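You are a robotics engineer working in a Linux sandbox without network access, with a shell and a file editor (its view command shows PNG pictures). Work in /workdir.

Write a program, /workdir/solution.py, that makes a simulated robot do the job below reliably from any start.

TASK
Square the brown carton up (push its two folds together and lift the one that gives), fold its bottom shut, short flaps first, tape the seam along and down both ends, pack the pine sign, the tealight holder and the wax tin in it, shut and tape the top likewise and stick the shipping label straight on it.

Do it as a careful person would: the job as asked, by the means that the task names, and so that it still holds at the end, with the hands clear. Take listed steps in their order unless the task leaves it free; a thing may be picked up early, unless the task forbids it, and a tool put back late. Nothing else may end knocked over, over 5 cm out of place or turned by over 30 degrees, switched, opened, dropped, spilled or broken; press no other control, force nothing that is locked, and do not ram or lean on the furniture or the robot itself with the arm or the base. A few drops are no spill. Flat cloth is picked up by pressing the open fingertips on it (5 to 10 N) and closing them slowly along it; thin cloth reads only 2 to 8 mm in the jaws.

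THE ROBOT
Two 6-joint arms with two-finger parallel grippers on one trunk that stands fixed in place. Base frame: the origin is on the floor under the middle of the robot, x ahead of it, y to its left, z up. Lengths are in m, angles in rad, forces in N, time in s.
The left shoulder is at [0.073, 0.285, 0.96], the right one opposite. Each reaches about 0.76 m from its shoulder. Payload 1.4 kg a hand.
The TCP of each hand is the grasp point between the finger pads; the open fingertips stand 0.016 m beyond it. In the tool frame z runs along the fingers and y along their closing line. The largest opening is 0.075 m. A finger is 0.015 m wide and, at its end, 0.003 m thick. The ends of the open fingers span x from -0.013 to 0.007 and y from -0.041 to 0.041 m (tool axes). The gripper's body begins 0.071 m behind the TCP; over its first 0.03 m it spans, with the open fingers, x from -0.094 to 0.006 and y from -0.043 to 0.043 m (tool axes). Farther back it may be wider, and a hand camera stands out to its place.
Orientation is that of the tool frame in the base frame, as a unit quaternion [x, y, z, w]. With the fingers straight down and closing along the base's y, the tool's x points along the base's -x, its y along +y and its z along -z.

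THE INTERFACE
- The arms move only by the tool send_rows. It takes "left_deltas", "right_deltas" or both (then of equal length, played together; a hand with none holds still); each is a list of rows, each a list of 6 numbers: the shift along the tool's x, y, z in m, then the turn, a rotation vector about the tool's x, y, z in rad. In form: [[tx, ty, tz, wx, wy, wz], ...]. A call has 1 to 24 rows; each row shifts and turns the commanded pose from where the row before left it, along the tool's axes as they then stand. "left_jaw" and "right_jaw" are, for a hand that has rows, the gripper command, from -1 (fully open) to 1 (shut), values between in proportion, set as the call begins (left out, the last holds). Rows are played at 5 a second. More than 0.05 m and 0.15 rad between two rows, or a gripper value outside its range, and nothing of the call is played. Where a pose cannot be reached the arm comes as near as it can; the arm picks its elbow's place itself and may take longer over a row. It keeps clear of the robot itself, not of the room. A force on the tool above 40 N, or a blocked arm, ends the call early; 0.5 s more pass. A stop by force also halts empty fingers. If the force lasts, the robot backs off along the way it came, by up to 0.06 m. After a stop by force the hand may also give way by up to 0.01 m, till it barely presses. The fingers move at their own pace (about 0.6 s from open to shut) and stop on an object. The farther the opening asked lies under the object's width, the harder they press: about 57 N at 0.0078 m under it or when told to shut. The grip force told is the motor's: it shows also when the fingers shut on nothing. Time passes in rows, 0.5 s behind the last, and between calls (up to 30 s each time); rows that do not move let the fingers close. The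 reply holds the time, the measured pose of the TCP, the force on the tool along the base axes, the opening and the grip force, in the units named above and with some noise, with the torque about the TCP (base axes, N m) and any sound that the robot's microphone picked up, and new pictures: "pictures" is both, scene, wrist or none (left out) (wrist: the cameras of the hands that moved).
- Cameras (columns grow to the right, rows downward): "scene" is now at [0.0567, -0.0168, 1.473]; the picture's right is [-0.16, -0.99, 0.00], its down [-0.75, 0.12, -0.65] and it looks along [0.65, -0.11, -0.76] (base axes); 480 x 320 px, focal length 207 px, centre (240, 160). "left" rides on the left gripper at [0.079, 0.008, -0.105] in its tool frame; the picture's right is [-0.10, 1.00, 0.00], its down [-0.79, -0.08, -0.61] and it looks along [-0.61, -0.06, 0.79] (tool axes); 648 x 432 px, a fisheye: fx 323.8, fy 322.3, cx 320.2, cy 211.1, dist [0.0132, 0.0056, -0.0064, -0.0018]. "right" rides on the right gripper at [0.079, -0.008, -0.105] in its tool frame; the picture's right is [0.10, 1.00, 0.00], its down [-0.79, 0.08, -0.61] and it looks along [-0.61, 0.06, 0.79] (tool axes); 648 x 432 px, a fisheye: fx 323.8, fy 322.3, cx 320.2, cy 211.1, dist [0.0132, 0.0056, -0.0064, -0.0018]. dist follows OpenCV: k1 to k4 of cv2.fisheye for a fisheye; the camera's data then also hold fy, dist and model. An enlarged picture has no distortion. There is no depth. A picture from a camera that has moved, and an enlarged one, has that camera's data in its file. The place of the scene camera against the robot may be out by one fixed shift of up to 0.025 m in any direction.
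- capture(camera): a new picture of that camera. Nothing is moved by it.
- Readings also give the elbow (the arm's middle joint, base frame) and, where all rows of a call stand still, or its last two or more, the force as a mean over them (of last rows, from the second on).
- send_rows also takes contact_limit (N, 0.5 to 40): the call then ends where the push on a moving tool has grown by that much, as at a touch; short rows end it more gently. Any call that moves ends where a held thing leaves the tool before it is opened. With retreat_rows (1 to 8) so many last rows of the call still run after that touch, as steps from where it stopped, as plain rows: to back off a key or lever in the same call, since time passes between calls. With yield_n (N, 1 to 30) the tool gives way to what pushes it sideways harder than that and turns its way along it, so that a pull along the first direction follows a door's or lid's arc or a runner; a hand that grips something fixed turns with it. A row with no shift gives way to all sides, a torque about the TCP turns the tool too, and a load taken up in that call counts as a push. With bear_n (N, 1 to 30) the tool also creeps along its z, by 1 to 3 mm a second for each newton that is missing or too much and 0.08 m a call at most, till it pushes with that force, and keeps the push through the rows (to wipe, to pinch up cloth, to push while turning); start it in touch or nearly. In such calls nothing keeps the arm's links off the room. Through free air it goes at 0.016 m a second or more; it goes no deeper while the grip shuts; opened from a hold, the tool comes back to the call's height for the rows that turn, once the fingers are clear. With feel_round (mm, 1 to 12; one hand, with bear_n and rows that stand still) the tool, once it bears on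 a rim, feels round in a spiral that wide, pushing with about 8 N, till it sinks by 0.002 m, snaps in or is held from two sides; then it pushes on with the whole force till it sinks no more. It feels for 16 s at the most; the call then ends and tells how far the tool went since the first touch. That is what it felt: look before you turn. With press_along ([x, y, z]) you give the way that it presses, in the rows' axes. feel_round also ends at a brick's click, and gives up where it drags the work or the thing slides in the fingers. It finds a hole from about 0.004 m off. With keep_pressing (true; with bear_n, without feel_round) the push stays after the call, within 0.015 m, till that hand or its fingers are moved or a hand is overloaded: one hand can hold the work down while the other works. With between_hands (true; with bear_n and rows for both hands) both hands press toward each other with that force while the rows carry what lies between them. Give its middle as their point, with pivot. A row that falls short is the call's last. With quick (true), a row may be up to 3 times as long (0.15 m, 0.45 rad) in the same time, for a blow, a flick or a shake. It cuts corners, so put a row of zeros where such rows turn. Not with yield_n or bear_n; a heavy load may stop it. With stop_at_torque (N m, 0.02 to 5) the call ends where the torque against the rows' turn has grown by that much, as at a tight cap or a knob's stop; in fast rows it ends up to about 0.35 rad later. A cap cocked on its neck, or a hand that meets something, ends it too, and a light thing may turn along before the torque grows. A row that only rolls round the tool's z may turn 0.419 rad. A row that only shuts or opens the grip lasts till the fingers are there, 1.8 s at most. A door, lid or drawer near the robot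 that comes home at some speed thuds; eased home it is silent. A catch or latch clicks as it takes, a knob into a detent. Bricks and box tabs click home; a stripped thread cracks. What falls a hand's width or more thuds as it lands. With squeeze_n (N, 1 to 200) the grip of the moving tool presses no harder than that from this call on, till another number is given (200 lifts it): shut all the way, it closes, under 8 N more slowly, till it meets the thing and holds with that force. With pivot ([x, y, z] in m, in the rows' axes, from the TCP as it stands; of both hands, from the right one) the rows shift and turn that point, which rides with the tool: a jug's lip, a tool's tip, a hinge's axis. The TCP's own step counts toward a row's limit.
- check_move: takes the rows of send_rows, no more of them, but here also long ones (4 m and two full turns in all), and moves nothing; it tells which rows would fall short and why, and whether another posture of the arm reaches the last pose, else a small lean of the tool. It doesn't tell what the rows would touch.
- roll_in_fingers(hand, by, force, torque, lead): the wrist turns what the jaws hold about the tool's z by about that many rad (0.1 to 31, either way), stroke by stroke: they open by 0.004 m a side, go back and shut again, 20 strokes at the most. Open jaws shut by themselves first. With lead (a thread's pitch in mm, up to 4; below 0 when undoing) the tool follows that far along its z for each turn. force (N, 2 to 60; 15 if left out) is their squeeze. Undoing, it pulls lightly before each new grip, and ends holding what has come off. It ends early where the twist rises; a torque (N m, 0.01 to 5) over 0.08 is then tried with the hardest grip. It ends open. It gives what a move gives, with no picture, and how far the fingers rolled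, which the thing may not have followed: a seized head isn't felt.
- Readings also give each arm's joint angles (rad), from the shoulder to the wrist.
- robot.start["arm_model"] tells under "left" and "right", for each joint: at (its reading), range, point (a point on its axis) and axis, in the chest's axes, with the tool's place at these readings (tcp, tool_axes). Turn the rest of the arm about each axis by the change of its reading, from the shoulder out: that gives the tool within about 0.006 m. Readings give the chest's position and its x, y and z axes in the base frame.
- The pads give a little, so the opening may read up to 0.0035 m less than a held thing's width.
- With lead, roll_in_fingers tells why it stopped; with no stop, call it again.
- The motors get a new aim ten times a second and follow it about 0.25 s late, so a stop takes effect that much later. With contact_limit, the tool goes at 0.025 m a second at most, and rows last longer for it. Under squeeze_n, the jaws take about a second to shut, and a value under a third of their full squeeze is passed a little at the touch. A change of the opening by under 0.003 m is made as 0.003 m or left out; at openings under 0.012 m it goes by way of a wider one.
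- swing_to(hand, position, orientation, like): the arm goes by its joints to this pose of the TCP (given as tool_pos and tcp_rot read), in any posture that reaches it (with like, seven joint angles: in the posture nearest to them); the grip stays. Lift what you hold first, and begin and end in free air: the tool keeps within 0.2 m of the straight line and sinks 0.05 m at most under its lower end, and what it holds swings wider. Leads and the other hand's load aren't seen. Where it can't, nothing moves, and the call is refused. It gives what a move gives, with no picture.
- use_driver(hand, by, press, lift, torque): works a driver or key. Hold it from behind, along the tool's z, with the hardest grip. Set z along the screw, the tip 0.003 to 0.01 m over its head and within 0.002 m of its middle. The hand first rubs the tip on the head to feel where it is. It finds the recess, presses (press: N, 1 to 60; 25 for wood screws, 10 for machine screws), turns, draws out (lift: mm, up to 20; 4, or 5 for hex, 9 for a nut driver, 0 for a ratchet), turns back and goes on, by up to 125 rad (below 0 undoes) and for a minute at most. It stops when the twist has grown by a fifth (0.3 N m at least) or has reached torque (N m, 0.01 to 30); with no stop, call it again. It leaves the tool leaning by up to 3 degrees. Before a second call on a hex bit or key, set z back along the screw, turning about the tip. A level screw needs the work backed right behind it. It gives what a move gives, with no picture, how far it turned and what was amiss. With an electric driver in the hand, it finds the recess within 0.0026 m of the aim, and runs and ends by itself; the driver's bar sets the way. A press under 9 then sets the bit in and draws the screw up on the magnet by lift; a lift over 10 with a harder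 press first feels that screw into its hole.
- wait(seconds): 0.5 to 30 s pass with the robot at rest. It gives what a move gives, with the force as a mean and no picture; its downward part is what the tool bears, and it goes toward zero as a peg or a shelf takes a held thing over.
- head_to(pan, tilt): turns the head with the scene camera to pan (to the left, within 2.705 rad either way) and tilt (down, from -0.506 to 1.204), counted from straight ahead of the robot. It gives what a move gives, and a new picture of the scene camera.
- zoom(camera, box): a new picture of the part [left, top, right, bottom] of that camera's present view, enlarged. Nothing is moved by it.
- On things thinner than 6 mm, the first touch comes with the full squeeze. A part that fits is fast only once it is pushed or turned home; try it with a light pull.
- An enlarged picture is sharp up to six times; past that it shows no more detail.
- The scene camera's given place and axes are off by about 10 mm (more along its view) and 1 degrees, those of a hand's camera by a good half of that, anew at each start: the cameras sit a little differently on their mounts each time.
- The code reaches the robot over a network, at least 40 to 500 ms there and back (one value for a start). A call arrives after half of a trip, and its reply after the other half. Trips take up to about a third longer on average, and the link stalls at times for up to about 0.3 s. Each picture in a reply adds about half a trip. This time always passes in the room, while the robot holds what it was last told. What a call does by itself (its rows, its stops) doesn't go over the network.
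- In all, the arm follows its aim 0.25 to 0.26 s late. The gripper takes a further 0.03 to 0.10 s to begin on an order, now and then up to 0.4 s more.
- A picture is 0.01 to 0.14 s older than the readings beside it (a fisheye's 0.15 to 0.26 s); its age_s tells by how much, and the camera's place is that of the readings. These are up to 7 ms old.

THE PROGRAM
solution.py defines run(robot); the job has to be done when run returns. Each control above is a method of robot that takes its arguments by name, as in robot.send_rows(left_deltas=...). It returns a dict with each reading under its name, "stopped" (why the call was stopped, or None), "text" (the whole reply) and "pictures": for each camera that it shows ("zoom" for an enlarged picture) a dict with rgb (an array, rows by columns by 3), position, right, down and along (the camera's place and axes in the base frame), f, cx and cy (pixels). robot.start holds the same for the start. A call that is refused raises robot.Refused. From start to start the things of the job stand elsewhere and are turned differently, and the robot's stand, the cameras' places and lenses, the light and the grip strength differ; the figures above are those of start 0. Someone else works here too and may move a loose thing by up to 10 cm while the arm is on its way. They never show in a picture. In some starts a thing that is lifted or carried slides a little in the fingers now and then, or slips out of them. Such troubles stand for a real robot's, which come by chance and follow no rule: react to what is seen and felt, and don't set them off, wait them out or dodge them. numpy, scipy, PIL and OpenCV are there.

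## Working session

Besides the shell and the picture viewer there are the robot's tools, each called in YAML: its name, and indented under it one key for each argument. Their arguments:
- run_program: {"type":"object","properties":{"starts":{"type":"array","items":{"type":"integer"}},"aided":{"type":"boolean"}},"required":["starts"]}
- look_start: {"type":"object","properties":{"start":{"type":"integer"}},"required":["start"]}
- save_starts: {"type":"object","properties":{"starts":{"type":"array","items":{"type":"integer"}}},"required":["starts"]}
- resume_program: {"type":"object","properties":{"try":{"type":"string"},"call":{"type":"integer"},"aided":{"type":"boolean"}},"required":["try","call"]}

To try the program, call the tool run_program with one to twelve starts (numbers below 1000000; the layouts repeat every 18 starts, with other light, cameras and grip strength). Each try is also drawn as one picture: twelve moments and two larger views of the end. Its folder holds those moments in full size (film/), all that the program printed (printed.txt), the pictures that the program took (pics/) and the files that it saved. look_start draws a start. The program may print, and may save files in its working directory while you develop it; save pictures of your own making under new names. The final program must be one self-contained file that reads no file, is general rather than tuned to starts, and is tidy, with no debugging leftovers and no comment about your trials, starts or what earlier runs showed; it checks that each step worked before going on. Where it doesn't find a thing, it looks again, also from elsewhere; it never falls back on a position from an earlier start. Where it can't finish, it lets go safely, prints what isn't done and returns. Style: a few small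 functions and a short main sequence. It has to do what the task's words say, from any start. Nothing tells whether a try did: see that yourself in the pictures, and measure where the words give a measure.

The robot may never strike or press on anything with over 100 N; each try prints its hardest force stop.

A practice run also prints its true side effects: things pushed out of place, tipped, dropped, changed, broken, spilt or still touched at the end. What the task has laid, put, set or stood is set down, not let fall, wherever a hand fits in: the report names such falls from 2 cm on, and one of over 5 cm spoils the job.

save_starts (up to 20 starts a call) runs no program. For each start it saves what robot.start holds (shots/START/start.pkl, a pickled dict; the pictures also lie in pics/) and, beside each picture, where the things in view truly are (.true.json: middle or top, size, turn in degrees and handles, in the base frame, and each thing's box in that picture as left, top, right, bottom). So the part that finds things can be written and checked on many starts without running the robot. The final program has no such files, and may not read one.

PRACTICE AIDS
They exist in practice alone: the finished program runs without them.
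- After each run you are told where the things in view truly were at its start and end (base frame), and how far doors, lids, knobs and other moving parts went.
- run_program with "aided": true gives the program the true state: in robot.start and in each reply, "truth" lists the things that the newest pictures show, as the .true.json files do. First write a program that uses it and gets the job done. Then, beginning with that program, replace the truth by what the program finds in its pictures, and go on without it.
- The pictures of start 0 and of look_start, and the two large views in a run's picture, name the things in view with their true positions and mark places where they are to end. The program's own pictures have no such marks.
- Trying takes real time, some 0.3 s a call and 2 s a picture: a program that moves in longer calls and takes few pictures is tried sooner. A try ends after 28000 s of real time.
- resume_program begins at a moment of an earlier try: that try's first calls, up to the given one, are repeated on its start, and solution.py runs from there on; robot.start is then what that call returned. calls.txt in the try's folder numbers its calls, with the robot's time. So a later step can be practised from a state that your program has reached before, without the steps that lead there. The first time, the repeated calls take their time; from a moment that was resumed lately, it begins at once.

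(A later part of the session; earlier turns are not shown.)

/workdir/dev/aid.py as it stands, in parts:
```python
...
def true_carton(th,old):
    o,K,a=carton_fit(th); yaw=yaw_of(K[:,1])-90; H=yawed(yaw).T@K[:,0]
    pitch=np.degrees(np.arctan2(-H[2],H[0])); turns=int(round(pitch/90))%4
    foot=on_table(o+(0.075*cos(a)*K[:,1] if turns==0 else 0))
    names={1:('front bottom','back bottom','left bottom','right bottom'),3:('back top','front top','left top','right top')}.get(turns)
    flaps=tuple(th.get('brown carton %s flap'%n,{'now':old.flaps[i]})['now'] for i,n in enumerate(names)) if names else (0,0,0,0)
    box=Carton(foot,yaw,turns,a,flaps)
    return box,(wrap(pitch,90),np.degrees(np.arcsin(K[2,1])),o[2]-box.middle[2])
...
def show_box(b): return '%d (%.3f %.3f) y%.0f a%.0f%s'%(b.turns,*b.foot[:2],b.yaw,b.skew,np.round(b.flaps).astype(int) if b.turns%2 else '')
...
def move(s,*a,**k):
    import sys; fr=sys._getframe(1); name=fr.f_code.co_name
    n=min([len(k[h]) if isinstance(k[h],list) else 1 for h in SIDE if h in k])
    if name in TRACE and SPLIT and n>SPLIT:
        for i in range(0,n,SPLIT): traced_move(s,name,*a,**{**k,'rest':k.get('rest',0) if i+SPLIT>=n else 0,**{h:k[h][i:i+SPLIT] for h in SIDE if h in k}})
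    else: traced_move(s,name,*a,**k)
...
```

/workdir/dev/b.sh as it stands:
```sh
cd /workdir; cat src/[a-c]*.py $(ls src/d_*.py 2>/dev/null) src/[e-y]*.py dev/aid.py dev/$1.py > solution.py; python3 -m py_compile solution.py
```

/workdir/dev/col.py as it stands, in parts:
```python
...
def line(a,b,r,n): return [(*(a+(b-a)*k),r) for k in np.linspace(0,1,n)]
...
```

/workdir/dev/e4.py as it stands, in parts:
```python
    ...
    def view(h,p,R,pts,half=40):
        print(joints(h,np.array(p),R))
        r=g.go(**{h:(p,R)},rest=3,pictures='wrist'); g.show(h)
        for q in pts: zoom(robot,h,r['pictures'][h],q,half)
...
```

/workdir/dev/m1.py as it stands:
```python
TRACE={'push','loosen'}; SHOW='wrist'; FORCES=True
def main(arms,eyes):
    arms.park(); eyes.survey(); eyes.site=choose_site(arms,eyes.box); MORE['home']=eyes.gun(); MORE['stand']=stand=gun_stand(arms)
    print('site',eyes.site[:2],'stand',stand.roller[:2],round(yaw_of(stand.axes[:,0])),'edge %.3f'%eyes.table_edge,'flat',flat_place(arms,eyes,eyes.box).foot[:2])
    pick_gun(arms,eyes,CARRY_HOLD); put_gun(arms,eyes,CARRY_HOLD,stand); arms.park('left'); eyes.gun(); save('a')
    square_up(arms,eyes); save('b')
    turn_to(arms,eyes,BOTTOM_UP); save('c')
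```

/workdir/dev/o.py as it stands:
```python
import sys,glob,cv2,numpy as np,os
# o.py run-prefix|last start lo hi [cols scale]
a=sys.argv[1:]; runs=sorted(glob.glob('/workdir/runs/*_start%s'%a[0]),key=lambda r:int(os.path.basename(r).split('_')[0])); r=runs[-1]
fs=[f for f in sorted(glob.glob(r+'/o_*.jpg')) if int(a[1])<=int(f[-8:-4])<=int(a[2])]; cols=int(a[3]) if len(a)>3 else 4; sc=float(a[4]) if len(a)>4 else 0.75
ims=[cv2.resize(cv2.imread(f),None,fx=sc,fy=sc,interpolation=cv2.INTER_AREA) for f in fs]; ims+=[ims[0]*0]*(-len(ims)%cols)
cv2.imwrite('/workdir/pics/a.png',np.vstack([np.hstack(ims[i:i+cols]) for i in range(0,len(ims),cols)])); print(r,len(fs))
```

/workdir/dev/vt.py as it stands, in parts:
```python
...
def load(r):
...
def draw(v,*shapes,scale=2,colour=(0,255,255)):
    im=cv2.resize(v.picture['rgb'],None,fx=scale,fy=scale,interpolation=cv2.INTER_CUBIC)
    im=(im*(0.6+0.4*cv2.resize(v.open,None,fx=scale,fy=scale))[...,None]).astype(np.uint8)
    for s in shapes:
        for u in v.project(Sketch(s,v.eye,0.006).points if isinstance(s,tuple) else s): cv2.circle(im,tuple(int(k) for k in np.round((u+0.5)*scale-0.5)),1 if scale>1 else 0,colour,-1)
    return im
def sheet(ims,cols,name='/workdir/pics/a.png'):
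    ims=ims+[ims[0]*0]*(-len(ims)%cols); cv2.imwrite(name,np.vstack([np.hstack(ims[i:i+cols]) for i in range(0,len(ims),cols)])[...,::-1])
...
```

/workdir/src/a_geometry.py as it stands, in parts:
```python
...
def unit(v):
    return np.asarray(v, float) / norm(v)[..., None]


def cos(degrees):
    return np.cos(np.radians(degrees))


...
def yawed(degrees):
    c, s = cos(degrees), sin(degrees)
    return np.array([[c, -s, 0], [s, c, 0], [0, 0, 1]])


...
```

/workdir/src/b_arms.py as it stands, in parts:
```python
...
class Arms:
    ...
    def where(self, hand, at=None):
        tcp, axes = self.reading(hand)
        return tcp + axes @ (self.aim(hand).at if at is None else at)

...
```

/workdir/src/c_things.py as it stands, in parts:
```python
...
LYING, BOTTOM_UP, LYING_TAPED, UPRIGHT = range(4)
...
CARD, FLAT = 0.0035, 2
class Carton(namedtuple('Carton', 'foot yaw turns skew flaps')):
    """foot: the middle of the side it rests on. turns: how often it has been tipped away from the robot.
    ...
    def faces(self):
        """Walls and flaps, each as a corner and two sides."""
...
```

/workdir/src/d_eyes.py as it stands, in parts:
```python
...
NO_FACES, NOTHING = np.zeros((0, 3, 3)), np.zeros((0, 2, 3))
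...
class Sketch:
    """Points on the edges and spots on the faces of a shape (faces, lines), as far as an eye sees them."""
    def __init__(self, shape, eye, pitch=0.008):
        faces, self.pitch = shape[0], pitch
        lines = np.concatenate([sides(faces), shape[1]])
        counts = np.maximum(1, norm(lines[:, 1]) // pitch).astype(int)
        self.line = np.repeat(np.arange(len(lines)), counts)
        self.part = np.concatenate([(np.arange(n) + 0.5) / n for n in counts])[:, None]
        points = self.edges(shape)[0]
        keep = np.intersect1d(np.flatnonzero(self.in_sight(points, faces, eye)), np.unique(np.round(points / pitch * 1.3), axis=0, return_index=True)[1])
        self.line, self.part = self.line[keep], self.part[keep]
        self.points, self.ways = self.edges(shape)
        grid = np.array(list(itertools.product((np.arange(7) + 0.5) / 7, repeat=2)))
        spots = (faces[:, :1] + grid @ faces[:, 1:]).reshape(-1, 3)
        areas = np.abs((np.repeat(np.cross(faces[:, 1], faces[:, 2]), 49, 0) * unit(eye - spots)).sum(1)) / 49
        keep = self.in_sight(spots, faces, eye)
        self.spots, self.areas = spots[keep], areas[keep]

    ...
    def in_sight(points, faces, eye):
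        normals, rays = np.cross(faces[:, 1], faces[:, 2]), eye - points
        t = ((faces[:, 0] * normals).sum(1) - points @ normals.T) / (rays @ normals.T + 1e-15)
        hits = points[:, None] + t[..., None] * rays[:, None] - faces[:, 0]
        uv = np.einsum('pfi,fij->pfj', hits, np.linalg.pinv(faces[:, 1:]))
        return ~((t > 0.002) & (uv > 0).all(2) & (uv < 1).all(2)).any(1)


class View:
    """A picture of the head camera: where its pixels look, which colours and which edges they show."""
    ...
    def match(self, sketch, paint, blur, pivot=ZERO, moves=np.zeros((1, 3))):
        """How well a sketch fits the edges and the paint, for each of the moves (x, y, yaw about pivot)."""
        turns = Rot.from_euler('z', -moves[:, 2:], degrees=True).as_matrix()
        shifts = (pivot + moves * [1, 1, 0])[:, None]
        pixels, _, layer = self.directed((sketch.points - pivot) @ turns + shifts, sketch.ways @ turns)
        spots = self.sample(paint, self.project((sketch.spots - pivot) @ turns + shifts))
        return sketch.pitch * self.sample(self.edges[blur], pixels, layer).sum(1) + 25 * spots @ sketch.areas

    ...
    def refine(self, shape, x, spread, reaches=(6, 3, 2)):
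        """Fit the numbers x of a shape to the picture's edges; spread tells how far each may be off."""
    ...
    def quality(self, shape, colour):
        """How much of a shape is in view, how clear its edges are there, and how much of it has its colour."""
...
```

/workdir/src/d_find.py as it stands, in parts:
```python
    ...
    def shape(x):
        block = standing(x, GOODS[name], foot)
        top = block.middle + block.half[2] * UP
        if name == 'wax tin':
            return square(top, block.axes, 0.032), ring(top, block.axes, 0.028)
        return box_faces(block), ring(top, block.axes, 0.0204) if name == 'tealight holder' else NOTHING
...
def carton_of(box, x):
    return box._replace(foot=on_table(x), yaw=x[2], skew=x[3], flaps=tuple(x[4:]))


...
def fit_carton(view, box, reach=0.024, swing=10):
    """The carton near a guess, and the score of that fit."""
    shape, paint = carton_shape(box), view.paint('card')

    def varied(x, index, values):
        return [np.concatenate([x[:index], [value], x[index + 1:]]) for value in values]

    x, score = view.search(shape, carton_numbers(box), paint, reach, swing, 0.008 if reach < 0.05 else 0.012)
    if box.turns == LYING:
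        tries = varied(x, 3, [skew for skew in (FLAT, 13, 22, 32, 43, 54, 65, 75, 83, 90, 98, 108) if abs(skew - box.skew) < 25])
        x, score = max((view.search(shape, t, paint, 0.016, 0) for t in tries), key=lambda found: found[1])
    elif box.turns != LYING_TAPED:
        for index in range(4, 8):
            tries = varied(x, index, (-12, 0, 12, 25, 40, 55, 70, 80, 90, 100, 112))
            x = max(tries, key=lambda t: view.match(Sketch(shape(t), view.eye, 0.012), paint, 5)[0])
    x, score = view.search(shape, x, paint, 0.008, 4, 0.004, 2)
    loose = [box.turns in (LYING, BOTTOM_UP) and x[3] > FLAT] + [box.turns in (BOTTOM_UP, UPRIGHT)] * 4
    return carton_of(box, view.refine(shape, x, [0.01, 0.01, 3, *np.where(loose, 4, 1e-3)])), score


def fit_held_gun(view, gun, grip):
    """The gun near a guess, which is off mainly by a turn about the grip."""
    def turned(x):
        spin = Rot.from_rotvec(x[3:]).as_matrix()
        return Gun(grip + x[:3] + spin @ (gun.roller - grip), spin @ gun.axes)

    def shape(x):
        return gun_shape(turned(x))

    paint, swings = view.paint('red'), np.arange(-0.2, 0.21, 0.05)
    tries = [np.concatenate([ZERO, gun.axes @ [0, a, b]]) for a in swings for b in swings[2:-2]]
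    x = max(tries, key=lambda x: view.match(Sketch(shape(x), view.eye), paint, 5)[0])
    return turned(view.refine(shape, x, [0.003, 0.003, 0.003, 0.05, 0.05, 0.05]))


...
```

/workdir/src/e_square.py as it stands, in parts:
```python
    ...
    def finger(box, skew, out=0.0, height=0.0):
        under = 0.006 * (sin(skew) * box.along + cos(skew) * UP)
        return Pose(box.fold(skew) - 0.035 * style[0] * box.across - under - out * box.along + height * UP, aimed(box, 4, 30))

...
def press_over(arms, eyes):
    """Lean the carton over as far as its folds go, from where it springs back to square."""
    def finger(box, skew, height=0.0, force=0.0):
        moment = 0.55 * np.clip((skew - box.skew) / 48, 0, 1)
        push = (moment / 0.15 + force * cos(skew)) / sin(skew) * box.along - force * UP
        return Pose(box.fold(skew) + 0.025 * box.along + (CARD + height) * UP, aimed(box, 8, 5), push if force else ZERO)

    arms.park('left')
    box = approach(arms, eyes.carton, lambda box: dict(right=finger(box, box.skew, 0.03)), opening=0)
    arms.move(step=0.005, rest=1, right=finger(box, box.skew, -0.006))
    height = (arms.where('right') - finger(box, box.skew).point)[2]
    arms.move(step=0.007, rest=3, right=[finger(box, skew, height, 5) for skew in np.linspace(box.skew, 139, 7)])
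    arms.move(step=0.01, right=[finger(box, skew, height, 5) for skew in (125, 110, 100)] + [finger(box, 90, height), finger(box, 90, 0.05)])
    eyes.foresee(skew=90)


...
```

```bash
cd /workdir && python3 dev/o.py 1 90 115 3 1
```

```text
/workdir/runs/076_start1 12
```

View /workdir/pics/a.png

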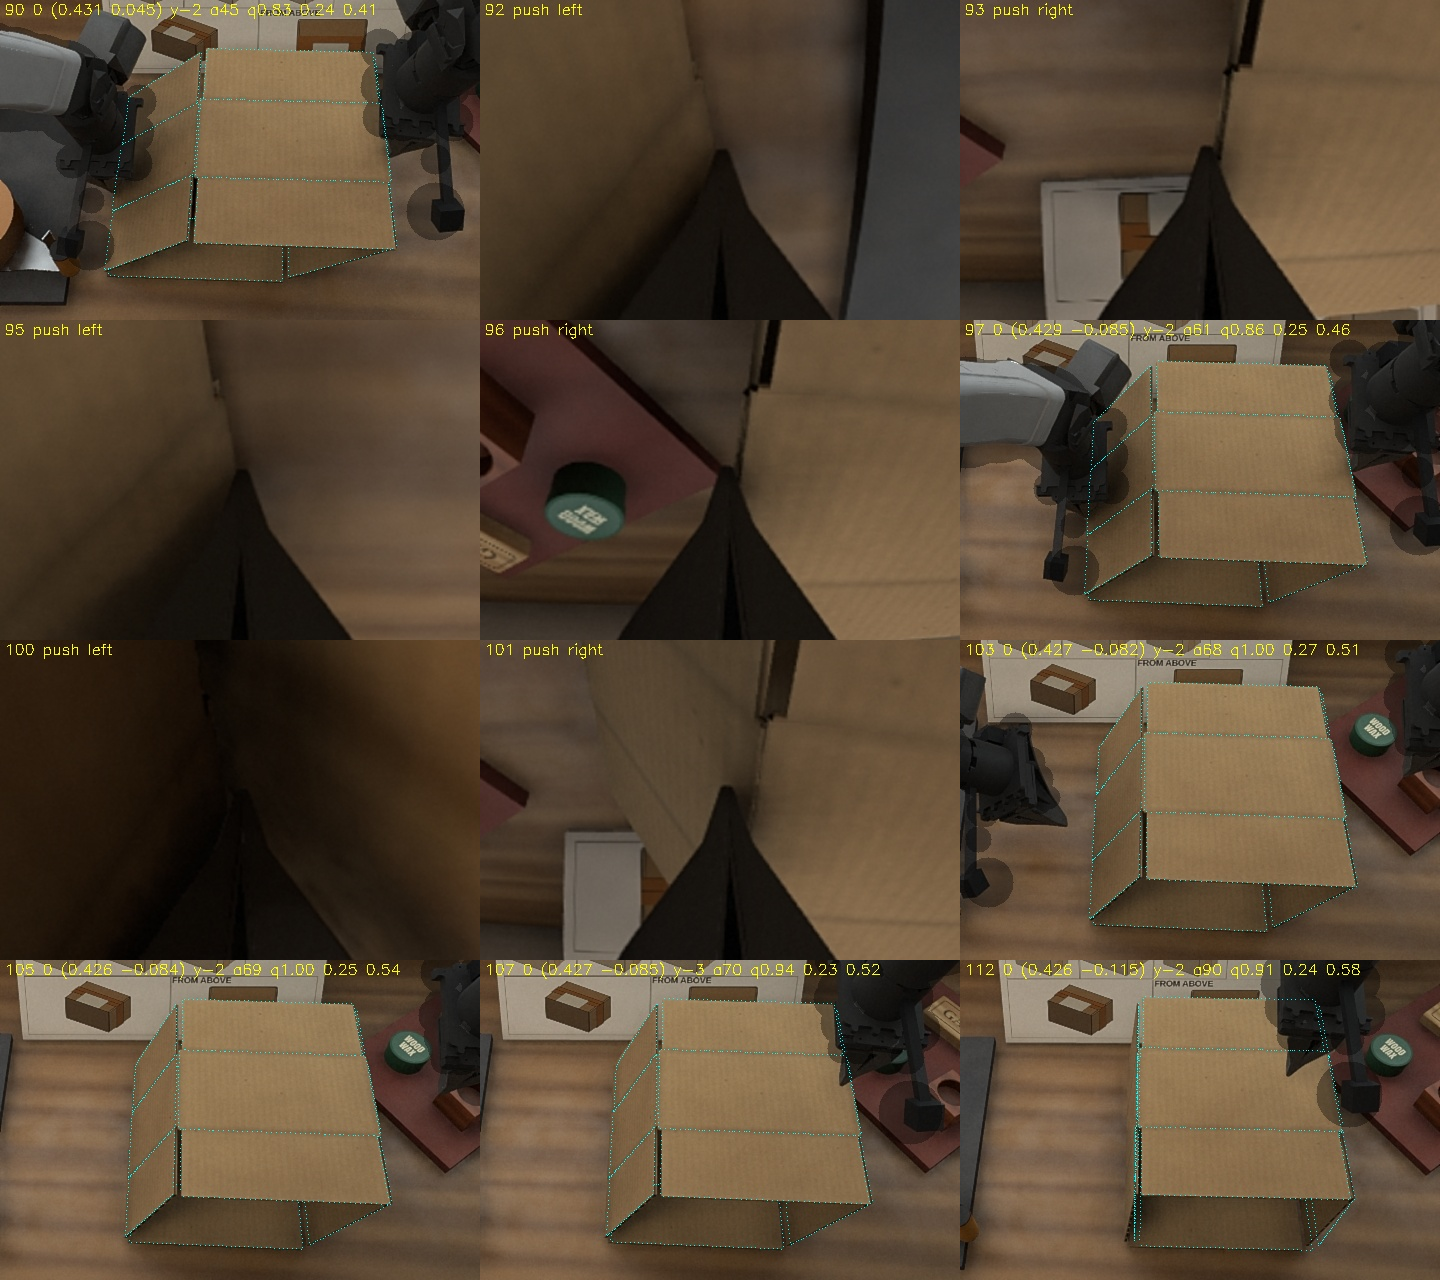

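```bash
cd /workdir && cat dev/vt.py | head -40; python3 - <<'E'
p='src/e_square.py'; s=open(p).read()
s=s.replace("arms.move(step=0.007, rest=3, right=[finger(box, skew, height, 5) for skew in np.linspace(box.skew, 139, 7)])","arms.move(step=0.007, rest=8, right=[finger(box, skew, height, 5) for skew in np.linspace(box.skew, 139, 7)])")
s=s.replace("for skew in (125, 110, 100)] + [finger(box, 90, height), finger(box, 90, 0.05)])","for skew in (125, 112, 104)] + [finger(box, 98, height), finger(box, 98, 0.05)])")
open(p,'w').write(s)
p='src/d_find.py'; s=open(p).read()
old=s[s.index("    loose = [box.turns in (LYING, BOTTOM_UP)"):s.index("def fit_held_gun")]
new='''    loose = [box.turns in (LYING, BOTTOM_UP) and x[3] > FLAT] + [box.turns in (BOTTOM_UP, UPRIGHT)] * 4
    spread = [0.01, 0.01, 3, *np.where(loose, 4, 1e-3)]
    x = view.refine(shape, x, spread)
    if box.turns == LYING and x[3] > 50:
        tries = [t + np.pad(0.15 * (cos(t[3]) - cos(x[3])) * yawed(x[2])[:2, 1], (0, 6)) for t in varied(x, 3, x[3] + np.arange(-9, 10, 1.5))]
        x = view.refine(shape, max(tries, key=lambda t: view.match(Sketch(shape(t), view.eye), paint, 1)[0]), spread, (2,))
    return carton_of(box, x), score


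'''
s=s.replace(old,new); open(p,'w').write(s)
E
cat > dev/v4.py <<'E'
# re-fit logged carton looks offline: v4.py run_dir lo hi
exec(open('/workdir/dev/vt.py').read())
import sys,glob
r=glob.glob('/workdir/runs/%s'%sys.argv[1])[0]; f=open(r+'/data.pkl','rb'); D=[]
while True:
    try: D.append(pickle.load(f))
    except EOFError: break
whole=None; ims=[]
for d in D:
    if d['whole'] is not None: whole=d['whole']
    if d['tag']!='carton' or not int(sys.argv[2])<=d['call']<=int(sys.argv[3]): continue
    pic=dict(d['pic']); pic['rgb']=cv2.imdecode(pic['rgb'],1); v=View(pic,d['mount'],View(whole,d['mount']),d['hidden']); g=Carton(*d['box']); t0=time.process_time(); b=fit_carton(v,g)[0]
    th={t['name']:t for t in d['truth'] or []}; n=sum('wall' in n or 'flap' in n for n in th)
    print(d['call'],show_box(b),'| T',show_box(true_carton(th,b)[0]) if n>=3 else '?','q%.2f %.2f %.2f'%v.quality((b.faces(),NOTHING),'card'),'t%.1f'%(time.process_time()-t0))
    ims.append(draw(v,(b.faces(),NOTHING),scale=1))
sheet(ims[:9],3)
E
python3 dev/v4.py 076_start1 85 115
```

```text
import pickle,glob,sys,time,re
for f in sorted(glob.glob('/workdir/src/[a-y]*.py')): exec(open(f).read())
exec(open('/workdir/dev/aid.py').read())
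def load(r):
    out=[]
    with open(r+'/data.pkl','rb') as f:
        while True:
            try: d=pickle.load(f)
            except EOFError: break
            out+=d if isinstance(d,list) else [d]
    for d in out:
        if d['pic']['rgb'].ndim<3: d['pic']['rgb']=cv2.imdecode(d['pic']['rgb'],1)
        d['th']={t['name']:t for t in d.get('truth') or []}
    return out
def draw(v,*shapes,scale=2,colour=(0,255,255)):
    im=cv2.resize(v.picture['rgb'],None,fx=scale,fy=scale,interpolation=cv2.INTER_CUBIC)
    im=(im*(0.6+0.4*cv2.resize(v.open,None,fx=scale,fy=scale))[...,None]).astype(np.uint8)
    for s in shapes:
        for u in v.project(Sketch(s,v.eye,0.006).points if isinstance(s,tuple) else s): cv2.circle(im,tuple(int(k) for k in np.round((u+0.5)*scale-0.5)),1 if scale>1 else 0,colour,-1)
    return im
def sheet(ims,cols,name='/workdir/pics/a.png'):
    ims=ims+[ims[0]*0]*(-len(ims)%cols); cv2.imwrite(name,np.vstack([np.hstack(ims[i:i+cols]) for i in range(0,len(ims),cols)])[...,::-1])
def truth_shapes(D):
    th={}
    for d in D[:5]: th.update(d['th'])
    t=th['brown carton inside']; box=Carton(on_table(t['top'])+0.045*yawed(t['yaw']+90)[:,0],t['yaw']+90,0,2,(0,0,0,0)); t=th['shipping label']; lab=[*t['centre'][:2],t['yaw']+90]
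    bb=[*(np.array(t['centre'])+yawed(lab[2])@[-0.065,-0.072,0])[:2],lab[2]]
    out=[('carton',carton_shape(box),[*box.foot[:2],box.yaw,box.skew,0,0,0,0],'card'),('gun',slab(LABEL,LABEL_HEIGHT),lab,'white'),('gun',slab(BLACK_BOARD,TABLE),bb,'grey')]
    if 'red work board' in th: t=th['red work board']; out.append(('goods',slab(RED_BOARD,TABLE),[*t['centre'][:2],t['yaw']],'maroon'))
    return th,out
90 0 (0.431 0.045) y-2 a45 | T 0 (0.432 0.046) y-2 a45 q0.83 0.24 0.41 t0.1
97 0 (0.429 -0.084) y-2 a61 | T 0 (0.430 -0.083) y-2 a61 q0.86 0.25 0.46 t0.1
103 0 (0.427 -0.082) y-2 a68 | T 0 (0.427 -0.081) y-2 a69 q1.00 0.27 0.51 t0.1
105 0 (0.426 -0.084) y-2 a69 | T 0 (0.428 -0.081) y-2 a69 q1.00 0.26 0.54 t0.1
107 0 (0.427 -0.082) y-3 a68 | T 0 (0.427 -0.081) y-2 a69 q0.94 0.25 0.50 t0.1
112 0 (0.426 -0.115) y-2 a91 | T 0 (0.427 -0.101) y-1 a86 q0.91 0.24 0.58 t0.1
```

```bash
cd /workdir && python3 - <<'E'
p='src/d_eyes.py'; s=open(p).read()
old=s[s.index("        keep = np.intersect1d("):s.index("        self.line, self.part = self.line[keep]")]
new='''        keep = np.flatnonzero(self.in_sight(points, faces, eye))
        keep = keep[np.unique(np.round(unit(points[keep] - eye) / pitch), axis=0, return_index=True)[1]]
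'''
s=s.replace(old,new); open(p,'w').write(s)
E
python3 dev/v4.py 076_start1 30 115; python3 dev/v2.py
```

```text
35 0 (0.428 0.044) y-0 a2 | T ? q1.00 0.28 0.51 t0.1
36 0 (0.428 0.044) y-0 a2 | T ? q1.00 0.27 0.40 t0.1
39 0 (0.428 0.044) y-0 a2 | T 0 (0.430 0.045) y0 a2 q0.79 0.24 0.34 t0.1
48 0 (0.432 0.043) y-2 a2 | T 0 (0.433 0.044) y-1 a2 q0.73 0.25 0.37 t0.1
63 0 (0.432 0.043) y-1 a22 | T 0 (0.433 0.044) y-1 a23 q0.77 0.22 0.35 t0.1
70 0 (0.430 0.045) y-1 a6 | T 0 (0.431 0.046) y-1 a6 q0.80 0.23 0.35 t0.1
73 0 (0.429 0.045) y-1 a7 | T 0 (0.431 0.046) y-1 a6 q0.96 0.26 0.34 t0.1
90 0 (0.431 0.045) y-2 a45 | T 0 (0.432 0.046) y-2 a45 q0.85 0.24 0.41 t0.1
97 0 (0.429 -0.084) y-2 a61 | T 0 (0.430 -0.083) y-2 a61 q0.87 0.25 0.46 t0.1
103 0 (0.427 -0.082) y-2 a68 | T 0 (0.427 -0.081) y-2 a69 q1.00 0.26 0.51 t0.1
105 0 (0.426 -0.082) y-2 a68 | T 0 (0.428 -0.081) y-2 a69 q1.00 0.26 0.54 t0.1
107 0 (0.427 -0.082) y-2 a68 | T 0 (0.427 -0.081) y-2 a69 q0.95 0.25 0.50 t0.1
112 0 (0.426 -0.102) y-1 a85 | T 0 (0.427 -0.101) y-1 a86 q0.91 0.24 0.56 t0.1
_start0 po -0.016 dm [ 0. -9.  4.  1.  3. -1.] box [-4.6 -7.2] -0.7 5.6 black [ 0.2 -7.6] red [ -0.5 -10.4] edge -0.132 t 2.0 0.2
start11 po 0.001 dm [ 1. 11. -0.  5.  3.  2.] box [-2.5 16.1] 0.2 2.0 black [-1.  16.2] red [-3.  17.5] edge -0.152 t 1.8 0.1
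start14 po 0.013 dm [ 3.  5.  2. -3.  4.  0.] box [-0.5  3. ] 0.2 2.0 black [6.6 3.4] red [0.9 2. ] edge -0.136 t 2.0 0.2
start17 po 0.002 dm [ -0. -16.  -4.  -6.  -2.   7.] box [ -0.4 -18. ] 0.6 2.0 black [ -3.5 -23.6] red [  3.6 -17.4] edge -0.143 t 1.8 0.1
_start3 po -0.010 dm [-2. -1. -0. -0. -4. -1.] box [ 1.  -1.8] 0.3 2.0 black [ 5.7 -1.9] red [ 0.3 -2.9] edge -0.148 t 1.8 0.1
_start4 po -0.005 dm [ 2. -4.  4. -0.  4. -3.] box [-0.1 -5.9] -0.1 2.0 black [ 1.6 -4.9] red [-0.8 -7.1] edge -0.204 t 1.8 0.1
```

```bash
cd /workdir && sed -i "s/^TRACE=.*/TRACE={'tip'}; SHOW='zoom'; FORCES=False/" dev/m1.py && sh dev/b.sh m1
```

```text
(no output)
```

run_program:
  starts: [1,14,4]
  aided: true

```text
start 1: the program ran to its end; ended at 229 s after 129 calls; force stops 0; side effects: none; picture: runs/077_start1/film.png
truly, at the start (base frame, m): pine sign middle [0.591, -0.479, 0.764], turned -143.0 degrees; brown carton inside top [0.385, 0.045, 0.818], turned -90.0 degrees; tealight holder middle [0.481, -0.409, 0.775], turned -149.0 degrees; wax tin middle [0.562, -0.354, 0.769], turned -145.0 degrees; shipping label middle [0.505, 0.407, 0.83], turned -90.0 degrees; brown carton left bottom flap middle [0.345, 0.075, 0.748], turned to 0.0 degrees (shut 90.0, open 0.0); brown carton front bottom flap middle [0.341, 0.045, 0.742], turned to 0.0 degrees (shut 90.0, open 0.0); brown carton left wall middle [0.43, 0.075, 0.748], turned to 2.0 degrees (shut 90.0, open 0.0); red tape gun middle [0.434, 0.267, 0.784], turned 0.0 degrees; brown carton left top flap middle [0.515, 0.075, 0.748], turned to 0.0 degrees (shut 90.0, open 0.0); brown carton back bottom flap middle [0.341, -0.105, 0.751], turned to 0.0 degrees (shut 90.0, open 0.0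); brown carton front top flap middle [0.519, 0.045, 0.742], turned to 0.0 degrees (shut 90.0, open 0.0); brown carton back wall middle [0.43, -0.105, 0.751], turned to 178.0 degrees (shut 90.0, open 0.0); brown carton right bottom flap middle [0.345, -0.135, 0.744], turned to -0.0 degrees (shut 90.0, open 0.0); black work board middle [0.44, 0.335, 0.747], turned -90.0 degrees; brown carton right wall middle [0.43, -0.135, 0.744], turned to 2.0 degrees (shut 90.0, open 0.0)
truly, at the end (base frame, m): brown carton middle [0.409, 0.029, 0.742], turned -92.0 degrees; pine sign middle [0.591, -0.479, 0.764], turned -143.0 degrees; brown carton inside top [0.364, 0.031, 0.818], turned -92.0 degrees; tealight holder middle [0.481, -0.409, 0.775], turned -149.0 degrees; wax tin middle [0.562, -0.354, 0.769], turned -145.0 degrees; shipping label middle [0.505, 0.407, 0.83], turned -90.0 degrees; brown carton right wall middle [0.404, -0.083, 0.818], turned to 85.5 degrees (shut 90.0, open 0.0); brown carton left wall middle [0.413, 0.13, 0.819], turned to 85.5 degrees (shut 90.0, open 0.0); brown carton left bottom flap middle [0.329, 0.134, 0.819], turned to 0.2 degrees (shut 90.0, open 0.0); brown carton right bottom flap middle [0.319, -0.08, 0.818], turned to -0.0 degrees (shut 90.0, open 0.0); brown carton right top flap middle [0.489, -0.087, 0.818], turned to -0.0 degrees (shut 90.0, open 0.0); brown carton left top flap middle [0.498, 0.126, 0.819], turned to 0.0 degrees (shut 90.0, open 0.0); red tape gun middle [0.34, 0.34, 0.784], turned -80.0 degrees; brown carton back wall middle [0.408, 0.017, 0.895], turned to 94.5 degrees (shut 90.0, open 0.0); black work board middle [0.44, 0.335, 0.747], turned -90.0 degrees; brown carton back bottom flap middle [0.32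, 0.021, 0.895], turned to 0.0 degrees (shut 90.0, open 0.0)
truly, parts that move: brown carton left bottom flap turns from 90 (shut) to 0 (open) degrees: 0 at the start, 0 to 1.6 on the way, 0.2 at the end; brown carton front bottom flap turns from 90 (shut) to 0 (open) degrees: 0 at the start, -0.2 to 0.4 on the way, 0.4 at the end; brown carton left wall turns from 90 (shut) to 0 (open) degrees: 2 at the start, 2 to 135 on the way, 85.5 at the end; brown carton left top flap turns from 90 (shut) to 0 (open) degrees: 0 at the start, 0 to 0 on the way, 0 at the end; brown carton back bottom flap turns from 90 (shut) to 0 (open) degrees: 0 at the start, 0 to 0 on the way, 0 at the end; brown carton front top flap turns from 90 (shut) to 0 (open) degrees: 0 at the start, 0 to 1.3 on the way, 1.2 at the end; brown carton back wall turns from 90 (shut) to 0 (open) degrees: 178 at the start, 45 to 178 on the way, 94.5 at the end; brown carton right bottom flap turns from 90 (shut) to 0 (open) degrees: -0 at the start, -0 to -0 on the way, -0 at the end
   6 #8 BOX 0 (0.423 0.033) y-0 a2 ?
  19 #13 tips [2. 6.]
  26 #19 BOX 0 (0.428 0.044) y-0 a2 ?
site [0.387 0.03 ] stand [0.315 0.197] -80 edge 0.246 flat [0.406 0.03 ]
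  26 #20 > pick_gun
  39 #26 > put_gun
  57 #34 saved a
  57 #35 > lay_out
  57 #35 > loosen
  77 #46 BOX 0 (0.433 0.043) y-2 a2
  87 #52 BOX 0 (0.433 0.043) y-1 a22
  91 #54 > push_folds
  91 #55 BOX 0 (0.431 0.045) y-1 a6
  97 #57 BOX 0 (0.435 0.044) y-1 a2 TRUE 0 (0.432 0.045) y-1 a6
 110 #64 BOX 0 (0.432 0.044) y-2 a52
 116 #67 BOX 0 (0.426 -0.103) y-3 a74
 128 #71 BOX 0 (0.421 -0.097) y-4 a63
 128 #71 > push_folds
 152 #82 BOX 0 (0.423 -0.097) y-4 a66
 154 #85 BOX 0 (0.422 -0.112) y-4 a76
 166 #89 BOX 0 (0.422 -0.107) y-7 a70
 166 #89 > press_over
 188 #98 BOX 0 (0.418 -0.121) y-7 a89
 188 #98 saved b
 188 #99 > slide
 204 #108 BOX 0 (0.411 0.031) y-1 a86
 212 #115 BOX 0 (0.410 0.031) y-1 a85
 212 #116 BOX 0 (0.410 0.035) y-1 a83
 214 #118 BOX 0 (0.410 0.030) y-1 a85
 227 #128 TROUBLE the carton does not stay where it is slid to

start 14: the program ran to its end; ended at 116 s after 62 calls; force stops 0; side effects: none; picture: runs/077_start14/film.png
truly, at the start (base frame, m): pine sign middle [0.267, -0.421, 0.764], turned 57.0 degrees; brown carton inside top [0.285, -0.005, 0.818], turned -90.0 degrees; tealight holder middle [0.394, -0.45, 0.775], turned 51.0 degrees; wax tin middle [0.337, -0.53, 0.769], turned 55.0 degrees; shipping label middle [0.405, 0.357, 0.83], turned -90.0 degrees; brown carton left bottom flap middle [0.245, 0.025, 0.748], turned to 0.0 degrees (shut 90.0, open 0.0); brown carton left wall middle [0.33, 0.025, 0.748], turned to 2.0 degrees (shut 90.0, open 0.0); brown carton front bottom flap middle [0.241, -0.005, 0.742], turned to 0.0 degrees (shut 90.0, open 0.0); brown carton left top flap middle [0.415, 0.025, 0.748], turned to 0.0 degrees (shut 90.0, open 0.0); brown carton front top flap middle [0.419,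 -0.005, 0.742], turned to 0.0 degrees (shut 90.0, open 0.0); brown carton right bottom flap middle [0.245, -0.185, 0.744], turned to -0.0 degrees (shut 90.0, open 0.0); brown carton back bottom flap middle [0.241, -0.155, 0.751], turned to 0.0 degrees (shut 90.0, open 0.0); red tape gun middle [0.333, 0.217, 0.784], turned 0.0 degrees; brown carton back wall middle [0.33, -0.155, 0.751], turned to 178.0 degrees (shut 90.0, open 0.0); red work board middle [0.324, -0.462, 0.747], turned 55.0 degrees; brown carton back top flap middle [0.419, -0.155, 0.751], turned to 0.0 degrees (shut 90.0, open 0.0)
truly, at the end (base frame, m): brown carton middle [0.289, 0.023, 0.749], turned -77.0 degrees; pine sign middle [0.267, -0.421, 0.764], turned 57.0 degrees; brown carton inside top [0.245, 0.009, 0.825], turned -77.0 degrees; tealight holder middle [0.394, -0.45, 0.775], turned 51.0 degrees; wax tin middle [0.337, -0.53, 0.769], turned 55.0 degrees; shipping label middle [0.405, 0.357, 0.83], turned -90.0 degrees; brown carton left top flap middle [0.366, 0.07, 0.759], turned to -0.5 degrees (shut 90.0, open 0.0); brown carton front top flap middle [0.376, 0.042, 0.751], turned to 0.9 degrees (shut 90.0, open 0.0); brown carton left wall middle [0.283, 0.052, 0.757], turned to 2.3 degrees (shut 90.0, open 0.0); brown carton right wall middle [0.328, -0.153, 0.743], turned to 2.3 degrees (shut 90.0, open 0.0); brown carton right top flap middle [0.411, -0.134, 0.745], turned to -0.0 degrees (shut 90.0, open 0.0); brown carton back wall middle [0.322, -0.124, 0.752], turned to 177.7 degrees (shut 90.0, open 0.0); brown carton right bottom flap middle [0.245, -0.171, 0.742], turned to 0.9 degrees (shut 90.0, open 0.0); brown carton back top flap middle [0.408, -0.104, 0.753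], turned to 0.2 degrees (shut 90.0, open 0.0); red work board middle [0.324, -0.462, 0.747], turned 55.0 degrees; brown carton back bottom flap middle [0.235, -0.143, 0.751], turned to -0.5 degrees (shut 90.0, open 0.0)
truly, parts that move: brown carton left bottom flap turns from 90 (shut) to 0 (open) degrees: 0 at the start, -0.2 to 0 on the way, -0.2 at the end; brown carton left wall turns from 90 (shut) to 0 (open) degrees: 2 at the start, 2 to 4.1 on the way, 2.3 at the end; brown carton front bottom flap turns from 90 (shut) to 0 (open) degrees: 0 at the start, 0 to 0.7 on the way, 0.7 at the end; brown carton left top flap turns from 90 (shut) to 0 (open) degrees: 0 at the start, -0.5 to 1.3 on the way, -0.5 at the end; brown carton front top flap turns from 90 (shut) to 0 (open) degrees: 0 at the start, -0.9 to 0.9 on the way, 0.9 at the end; brown carton right bottom flap turns from 90 (shut) to 0 (open) degrees: -0 at the start, -0 to 0.9 on the way, 0.9 at the end; brown carton back bottom flap turns from 90 (shut) to 0 (open) degrees: 0 at the start, -0.5 to 0 on the way, -0.5 at the end; brown carton back wall turns from 90 (shut) to 0 (open) degrees: 178 at the start, 175.9 to 178 on the way, 177.7 at the end
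   6 #8 BOX 0 (0.328 -0.002) y0 a2 ?
  21 #13 tips [-6. -4.]
  29 #19 BOX 0 (0.329 -0.008) y-0 a2 ?
site [ 0.35 -0.01] stand [0.258 0.145] -80 edge 0.194 flat [0.325 0.005]
  29 #20 > pick_gun
  44 #26 > put_gun
  64 #34 saved a
  64 #35 > lay_out
  64 #35 > loosen
     #42 the left forearm leant on something, up to 6 N
  85 #46 BOX 0 (0.315 -0.010) y5 a2
  97 #53 BOX 0 (0.306 -0.011) y8 a2
 108 #59 BOX 0 (0.297 0.021) y10 a2 OFF -1 3
 113 #61 TROUBLE the folds did not start

start 4: the program ran to its end; ended at 374 s after 179 calls; force stops 0; side effects: none; picture: runs/077_start4/film.png
truly, at the start (base frame, m): pine sign middle [0.517, -0.491, 0.764], turned -33.0 degrees; brown carton inside top [0.453, -0.12, 0.818], turned -94.0 degrees; tealight holder middle [0.49, -0.618, 0.775], turned -39.0 degrees; wax tin middle [0.409, -0.562, 0.769], turned -35.0 degrees; shipping label middle [0.588, 0.34, 0.83], turned -95.0 degrees; brown carton left bottom flap middle [0.415, -0.087, 0.748], turned to 0.0 degrees (shut 90.0, open 0.0); brown carton front bottom flap middle [0.409, -0.117, 0.742], turned to 0.0 degrees (shut 90.0, open 0.0); brown carton left wall middle [0.499, -0.093, 0.748], turned to 2.0 degrees (shut 90.0, open 0.0); brown carton back bottom flap middle [0.399, -0.266, 0.751], turned to 0.0 degrees (shut 90.0, open 0.0); red work board middle [0.477, -0.548, 0.747], turned -35.0 degrees; brown carton right bottom flap middle [0.4, -0.297, 0.744], turned to -0.0 degrees (shut 90.0, open 0.0); brown carton left top flap middle [0.584, -0.099, 0.748], turned to 0.0 degrees (shut 90.0, open 0.0); brown carton back wall middle [0.487, -0.272, 0.751], turned to 178.0 degrees (shut 90.0, open 0.0); red tape gun middle [0.504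, 0.207, 0.784], turned -5.0 degrees; black work board middle [0.516, 0.274, 0.747], turned -95.0 degrees
truly, at the end (base frame, m): brown carton middle [0.449, -0.007, 0.742], turned -90.0 degrees; pine sign middle [0.517, -0.491, 0.764], turned -33.0 degrees; brown carton inside top [0.404, -0.007, 0.818], turned -90.0 degrees; tealight holder middle [0.49, -0.618, 0.775], turned -39.0 degrees; wax tin middle [0.409, -0.562, 0.769], turned -35.0 degrees; shipping label middle [0.588, 0.34, 0.83], turned -95.0 degrees; brown carton right wall middle [0.449, -0.117, 0.819], turned to 87.5 degrees (shut 90.0, open 0.0); brown carton left wall middle [0.448, 0.097, 0.819], turned to 87.5 degrees (shut 90.0, open 0.0); brown carton right bottom flap middle [0.364, -0.117, 0.818], turned to 0.4 degrees (shut 90.0, open 0.0); brown carton left bottom flap middle [0.363, 0.096, 0.819], turned to 0.8 degrees (shut 90.0, open 0.0); brown carton right top flap middle [0.534, -0.118, 0.818], turned to -1.3 degrees (shut 90.0, open 0.0); brown carton left top flap middle [0.533, 0.096, 0.819], turned to 0.7 degrees (shut 90.0, open 0.0); black work board middle [0.516, 0.274, 0.747], turned -95.0 degrees; brown carton back wall middle [0.449, -0.013, 0.895], turned to 92.5 degrees (shut 90.0, open 0.0); brown carton back bottom flap middle [0.36, -0.014, 0.895], turned to 0.1 degrees (shut 90.0, open 0.0); red tape gun middle [0.425, 0.359, 0.784], turned -77.0 degrees
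truly, parts that move: brown carton left bottom flap turns from 90 (shut) to 0 (open) degrees: 0 at the start, 0 to 2.3 on the way, 0.8 at the end; brown carton front bottom flap turns from 90 (shut) to 0 (open) degrees: 0 at the start, -1.3 to 1.3 on the way, 1.3 at the end; brown carton left wall turns from 90 (shut) to 0 (open) degrees: 2 at the start, 2 to 135 on the way, 87.5 at the end; brown carton back bottom flap turns from 90 (shut) to 0 (open) degrees: 0 at the start, 0 to 0.1 on the way, 0.1 at the end; brown carton right bottom flap turns from 90 (shut) to 0 (open) degrees: -0 at the start, -0 to 0.4 on the way, 0.4 at the end; brown carton left top flap turns from 90 (shut) to 0 (open) degrees: 0 at the start, 0 to 0.7 on the way, 0.7 at the end; brown carton back wall turns from 90 (shut) to 0 (open) degrees: 178 at the start, 45 to 178 on the way, 92.5 at the end; brown carton back top flap turns from 90 (shut) to 0 (open) degrees: 0 at the start, 0 to 2.9 on the way, 1.3 at the end
 ?
     #9 REACH left [ 0.44  -0.162  0.84 ] [-0.8  0.8  1.9 -0.7 -0.2 -2.1] [-0.03]
     #11 REACH left [ 0.44  -0.162  0.84 ] [-0.8  0.8  1.9 -0.7 -0.2 -2.1] [-0.03]
  23 #13 tips [4. 3.]
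  32 #19 BOX 0 (0.500 -0.126) y-4 a2 ?
site [ 0.441 -0.01 ] stand [0.401 0.203] -80 edge 0.298 flat [ 0.448 -0.01 ]
  32 #20 > pick_gun
  48 #26 > put_gun
  68 #34 saved a
  68 #35 > lay_out
  88 #44 BOX 0 (0.451 -0.005) y-2 a2
  88 #44 > loosen
 106 #54 BOX 0 (0.455 -0.006) y-4 a2
 118 #60 BOX 0 (0.459 -0.006) y-3 a23 TRUE 0 (0.453 -0.000) y-2 a16 OFF -3 0
 123 #62 > push_folds
 123 #63 BOX 0 (0.457 -0.003) y-2 a2
 144 #72 BOX 0 (0.459 -0.006) y-2 a46
 150 #75 BOX 0 (0.461 -0.104) y-2 a74
 163 #79 BOX 0 (0.461 -0.102) y-1 a67
 163 #79 > press_over
 188 #88 BOX 0 (0.490 -0.074) y-5 a84 TRUE 0 (0.465 0.031) y-5 a41 Q 0.93 0.01 0.43
 188 #89 BOX 0 (0.468 0.029) y-5 a41
 188 #89 > push_folds
 214 #100 BOX 0 (0.468 0.030) y-5 a44
 220 #103 BOX 0 (0.458 -0.109) y-5 a79
 233 #107 BOX 0 (0.460 -0.115) y-5 a71
 233 #107 > press_over
 259 #116 BOX 0 (0.451 -0.147) y-5 a90
 259 #116 saved b
 259 #117 > slide
 278 #126 BOX 0 (0.452 -0.010) y1 a88
 278 #126 > tip
 288 #131 BOX 0 (0.452 -0.001) y1 a87
 291 #133  .tip L(2 0 2) R(-2 2 -1) T 0 (0.448 -0.003) y1 a88
 294 #135  .tip L(3 6 0) R(1 0 0) T 0 (0.449 -0.001) y1 a91
 300 #137  .tip L(19 30 -12) R(-1 -25 -36) T 0 (0.444 0.004) y-0 a87 bt2 fb1
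 302 #139  .tip L(14 33 -34) R(-8 -23 -61) T 0 (0.447 0.004) y0 a86 bt3 fb1
 305 #141  .tip L(2 7 -19) R(-2 1 0) T 0 (0.451 0.008) y-2 a104 rt-1 bt1
 305 #142 BOX 1 (0.450 0.026) y-3 a90[112  27   1  23] TRUE 0 (0.451 0.008) y-2 a104 Q 0.99 0.01 0.66
 305 #143 BOX 0 (0.459 0.083) y-3 a74 TRUE 0 (0.451 0.008) y-2 a104
 305 #143 > slide
 305 #144 BOX 0 (0.463 0.087) y-3 a72 TRUE 0 (0.451 0.008) y-2 a104
 305 #145 BOX 0 (0.463 0.087) y-3 a72 TRUE 0 (0.451 0.008) y-2 a104
 318 #148 BOX 0 (0.488 0.076) y-10 a73 TRUE 0 (0.470 0.018) y-10 a96
 323 #150 BOX 0 (0.488 0.060) y-8 a76 TRUE 0 (0.476 0.023) y-8 a90
 328 #152 BOX 0 (0.482 0.027) y-9 a87
 333 #154 BOX 0 (0.479 0.021) y-8 a90
 341 #158 BOX 0 (0.465 -0.011) y-4 a81 TRUE 0 (0.460 -0.016) y-4 a83
 341 #159 BOX 0 (0.464 -0.011) y-4 a81 TRUE 0 (0.460 -0.016) y-4 a83
 345 #161 BOX 0 (0.464 -0.019) y-4 a84
 351 #165 BOX 0 (0.469 -0.015) y-1 a87
 361 #172 BOX 0 (0.453 -0.010) y1 a88
 361 #173 BOX 0 (0.453 -0.000) y1 a84 TRUE 0 (0.449 -0.008) y1 a88
 364 #175 BOX 0 (0.453 -0.010) y0 a88
 371 #178 TROUBLE the carton does not stay where it is slid to
```

```bash
cd /workdir && python3 dev/o.py 4 129 143 4 0.9; grep -n "def tip" -B2 -A42 dev/lib2.py dev/lib3.py | cut -c1-230 | head -80
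```

```text
/workdir/runs/077_start4 8
dev/lib3.py-36-    z=np.cos(np.radians(tau))*N+np.sin(np.radians(tau))*e
dev/lib3.py-37-    return tip(o-(0.1085+out)*N,frame(z,flip*(np.cos(np.radians(tau))*e-np.sin(np.radians(tau))*N)),(-0.011 if flip>0 else 0.005,0,0.015))
dev/lib3.py:38:def tip_over(g,see,o,Y,o1,Y1,half,fork,psi,sign=1,P=12,off=(0,0.03),piv=(18,45,-1),fk=(18,-1)):
dev/lib3.py-39-    pivot='left' if fork=='right' else 'right'
dev/lib3.py-40-    def both(o,Y,th,out=0,F=0):
dev/lib3.py-41-        q=o+Y@rot([0,1,0],sign*th)@[off[0],0,off[1]]
dev/lib3.py-42-        return {h:(*(poke(h,q,Y,fk[0],psi+sign*th,fk[1],out) if h==fork else poke(h,q,Y,*piv,out)),-SIDE[h]*F*Y[:,1]+(0.4*UP if F else 0)) for h in SIDE}
dev/lib3.py-43-    def way(*ps): return {h:[p[h] for p in ps] for h in SIDE}
dev/lib3.py-44-    a=both(o+0.06*UP,Y,0,0.04)
dev/lib3.py-45-    g.travel(**a)
dev/lib3.py-46-    g.go(**way(both(o,Y,0,0.02)),jaw={fork:-0.5,pivot:1},rest=1)
dev/lib3.py-47-    g.go(**way(both(o,Y,0,-0.004)),step=0.006,rest=1)
dev/lib3.py-48-    g.go(**way(both(o,Y,0,0,P)),step=0.006,rest=2); see.carton('squeezed'); g.show('left'); g.show('right')
dev/lib3.py-49-    w=Rot.from_matrix(Y1@Y.T).as_rotvec()
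dev/lib3.py-50-    def at(th,clear):
dev/lib3.py-51-        k=th/90; r=np.radians(th); p=o+(o1-o)*k; p[2]=TABLE+half[0]*np.sin(r)+half[1]*np.cos(r)+clear
dev/lib3.py-52-        return both(p,Rot.from_rotvec(w*k).as_matrix()@Y,th,0,P)
dev/lib3.py-53-    g.go(**way(at(0,0.025)),step=0.01,rest=1); z=see.carton('lifted')[0][2]
dev/lib3.py-54-    if z<o[2]+0.008: return
dev/lib3.py-55-    g.go(**way(*[at(t,0.025) for t in (15,30,45)]),step=0.012,turn=0.08,rest=1); see.carton('45')
dev/lib3.py-56-    g.go(**way(*[at(t,0.025) for t in (60,75,90)]),step=0.012,turn=0.08,rest=1); see.carton('90'); g.show('left'); g.show('right')
dev/lib3.py-57-    g.go(**way(at(90,-0.004)),step=0.005,rest=1); see.carton('down')
dev/lib3.py-58-    p=np.array([*o1[:2],TABLE+half[0]])
dev/lib3.py-59-    g.go(**way(both(p,Y1,90,0.0),both(p,Y1,90,0.025)),step=0.008,rest=1); see.carton('let go')
dev/lib3.py-60-def travel(g,jaw=None,**goals):
dev/lib3.py-61-    qs={h:(joints(h,*g.aim[h])[0],joints(h,*p[:2])[0]) for h,p in goals.items()}
dev/lib3.py-62-    n=max(2,int(np.ceil(max(np.abs(b-a).max() for a,b in qs.values())/0.12)))
dev/lib3.py-63-    return g.go(**{h:[tool_pose(h,a+(b-a)*i/n) for i in range(1,n+1)] for h,(a,b) in qs.items()},step=0.045,turn=0.14,jaw=jaw,rest=1)
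dev/lib3.py-64-Rig.travel=travel
dev/lib3.py-65-def standing(s,tag=None):
dev/lib3.py-66-    o,K,a=carton(s,tag); return o,rot(UP,np.degrees(np.arctan2(K[1,1],K[0,1]))-90),a
dev/lib3.py-67-Truth.standing=standing
dev/lib3.py-68-def short_flaps(g,see,o,Y,top=135):
dev/lib3.py-69-    f,s=Y[:,0],Y[:,1]
dev/lib3.py-70-    def at(h,th,r=0.055,out=0.0,F=0):
dev/lib3.py-71-        N=-SIDE[h]*s; t=np.radians(th); d=np.cos(t)*UP+np.sin(t)*N; n=np.sin(t)*UP-np.cos(t)*N
dev/lib3.py-72-        P=o+0.047*UP-0.1068*N+r*d+(0.002+out)*n+0.005*f
dev/lib3.py-73-        R=poke(h,o,Y,np.interp(th,[0,90,135],[40,50,58]),78,1)[1]
dev/lib3.py-74-        return (*tip(P,R,(0.0,0,0.016)),-F*n)
dev/lib3.py-75-    both=lambda *a,**k: {h:at(h,*a,**k) for h in SIDE}
dev/lib3.py-76-    way=lambda *ps: {h:[p[h] for p in ps] for h in SIDE}
dev/lib3.py-77-    g.travel(**both(0,0.06,0.03),jaw=1)
dev/lib3.py-78-    g.go(**both(0,out=0.0),step=0.008,rest=1); see.carton('touch')
dev/lib3.py-79-    for ths in ((15,30),(45,60),(75,90)):
dev/lib3.py-80-        g.go(**way(*[both(t,F=min(3,t/15)) for t in ths]),step=0.008,rest=1); see.carton(ths[-1]); g.show('left'); g.show('right')
```

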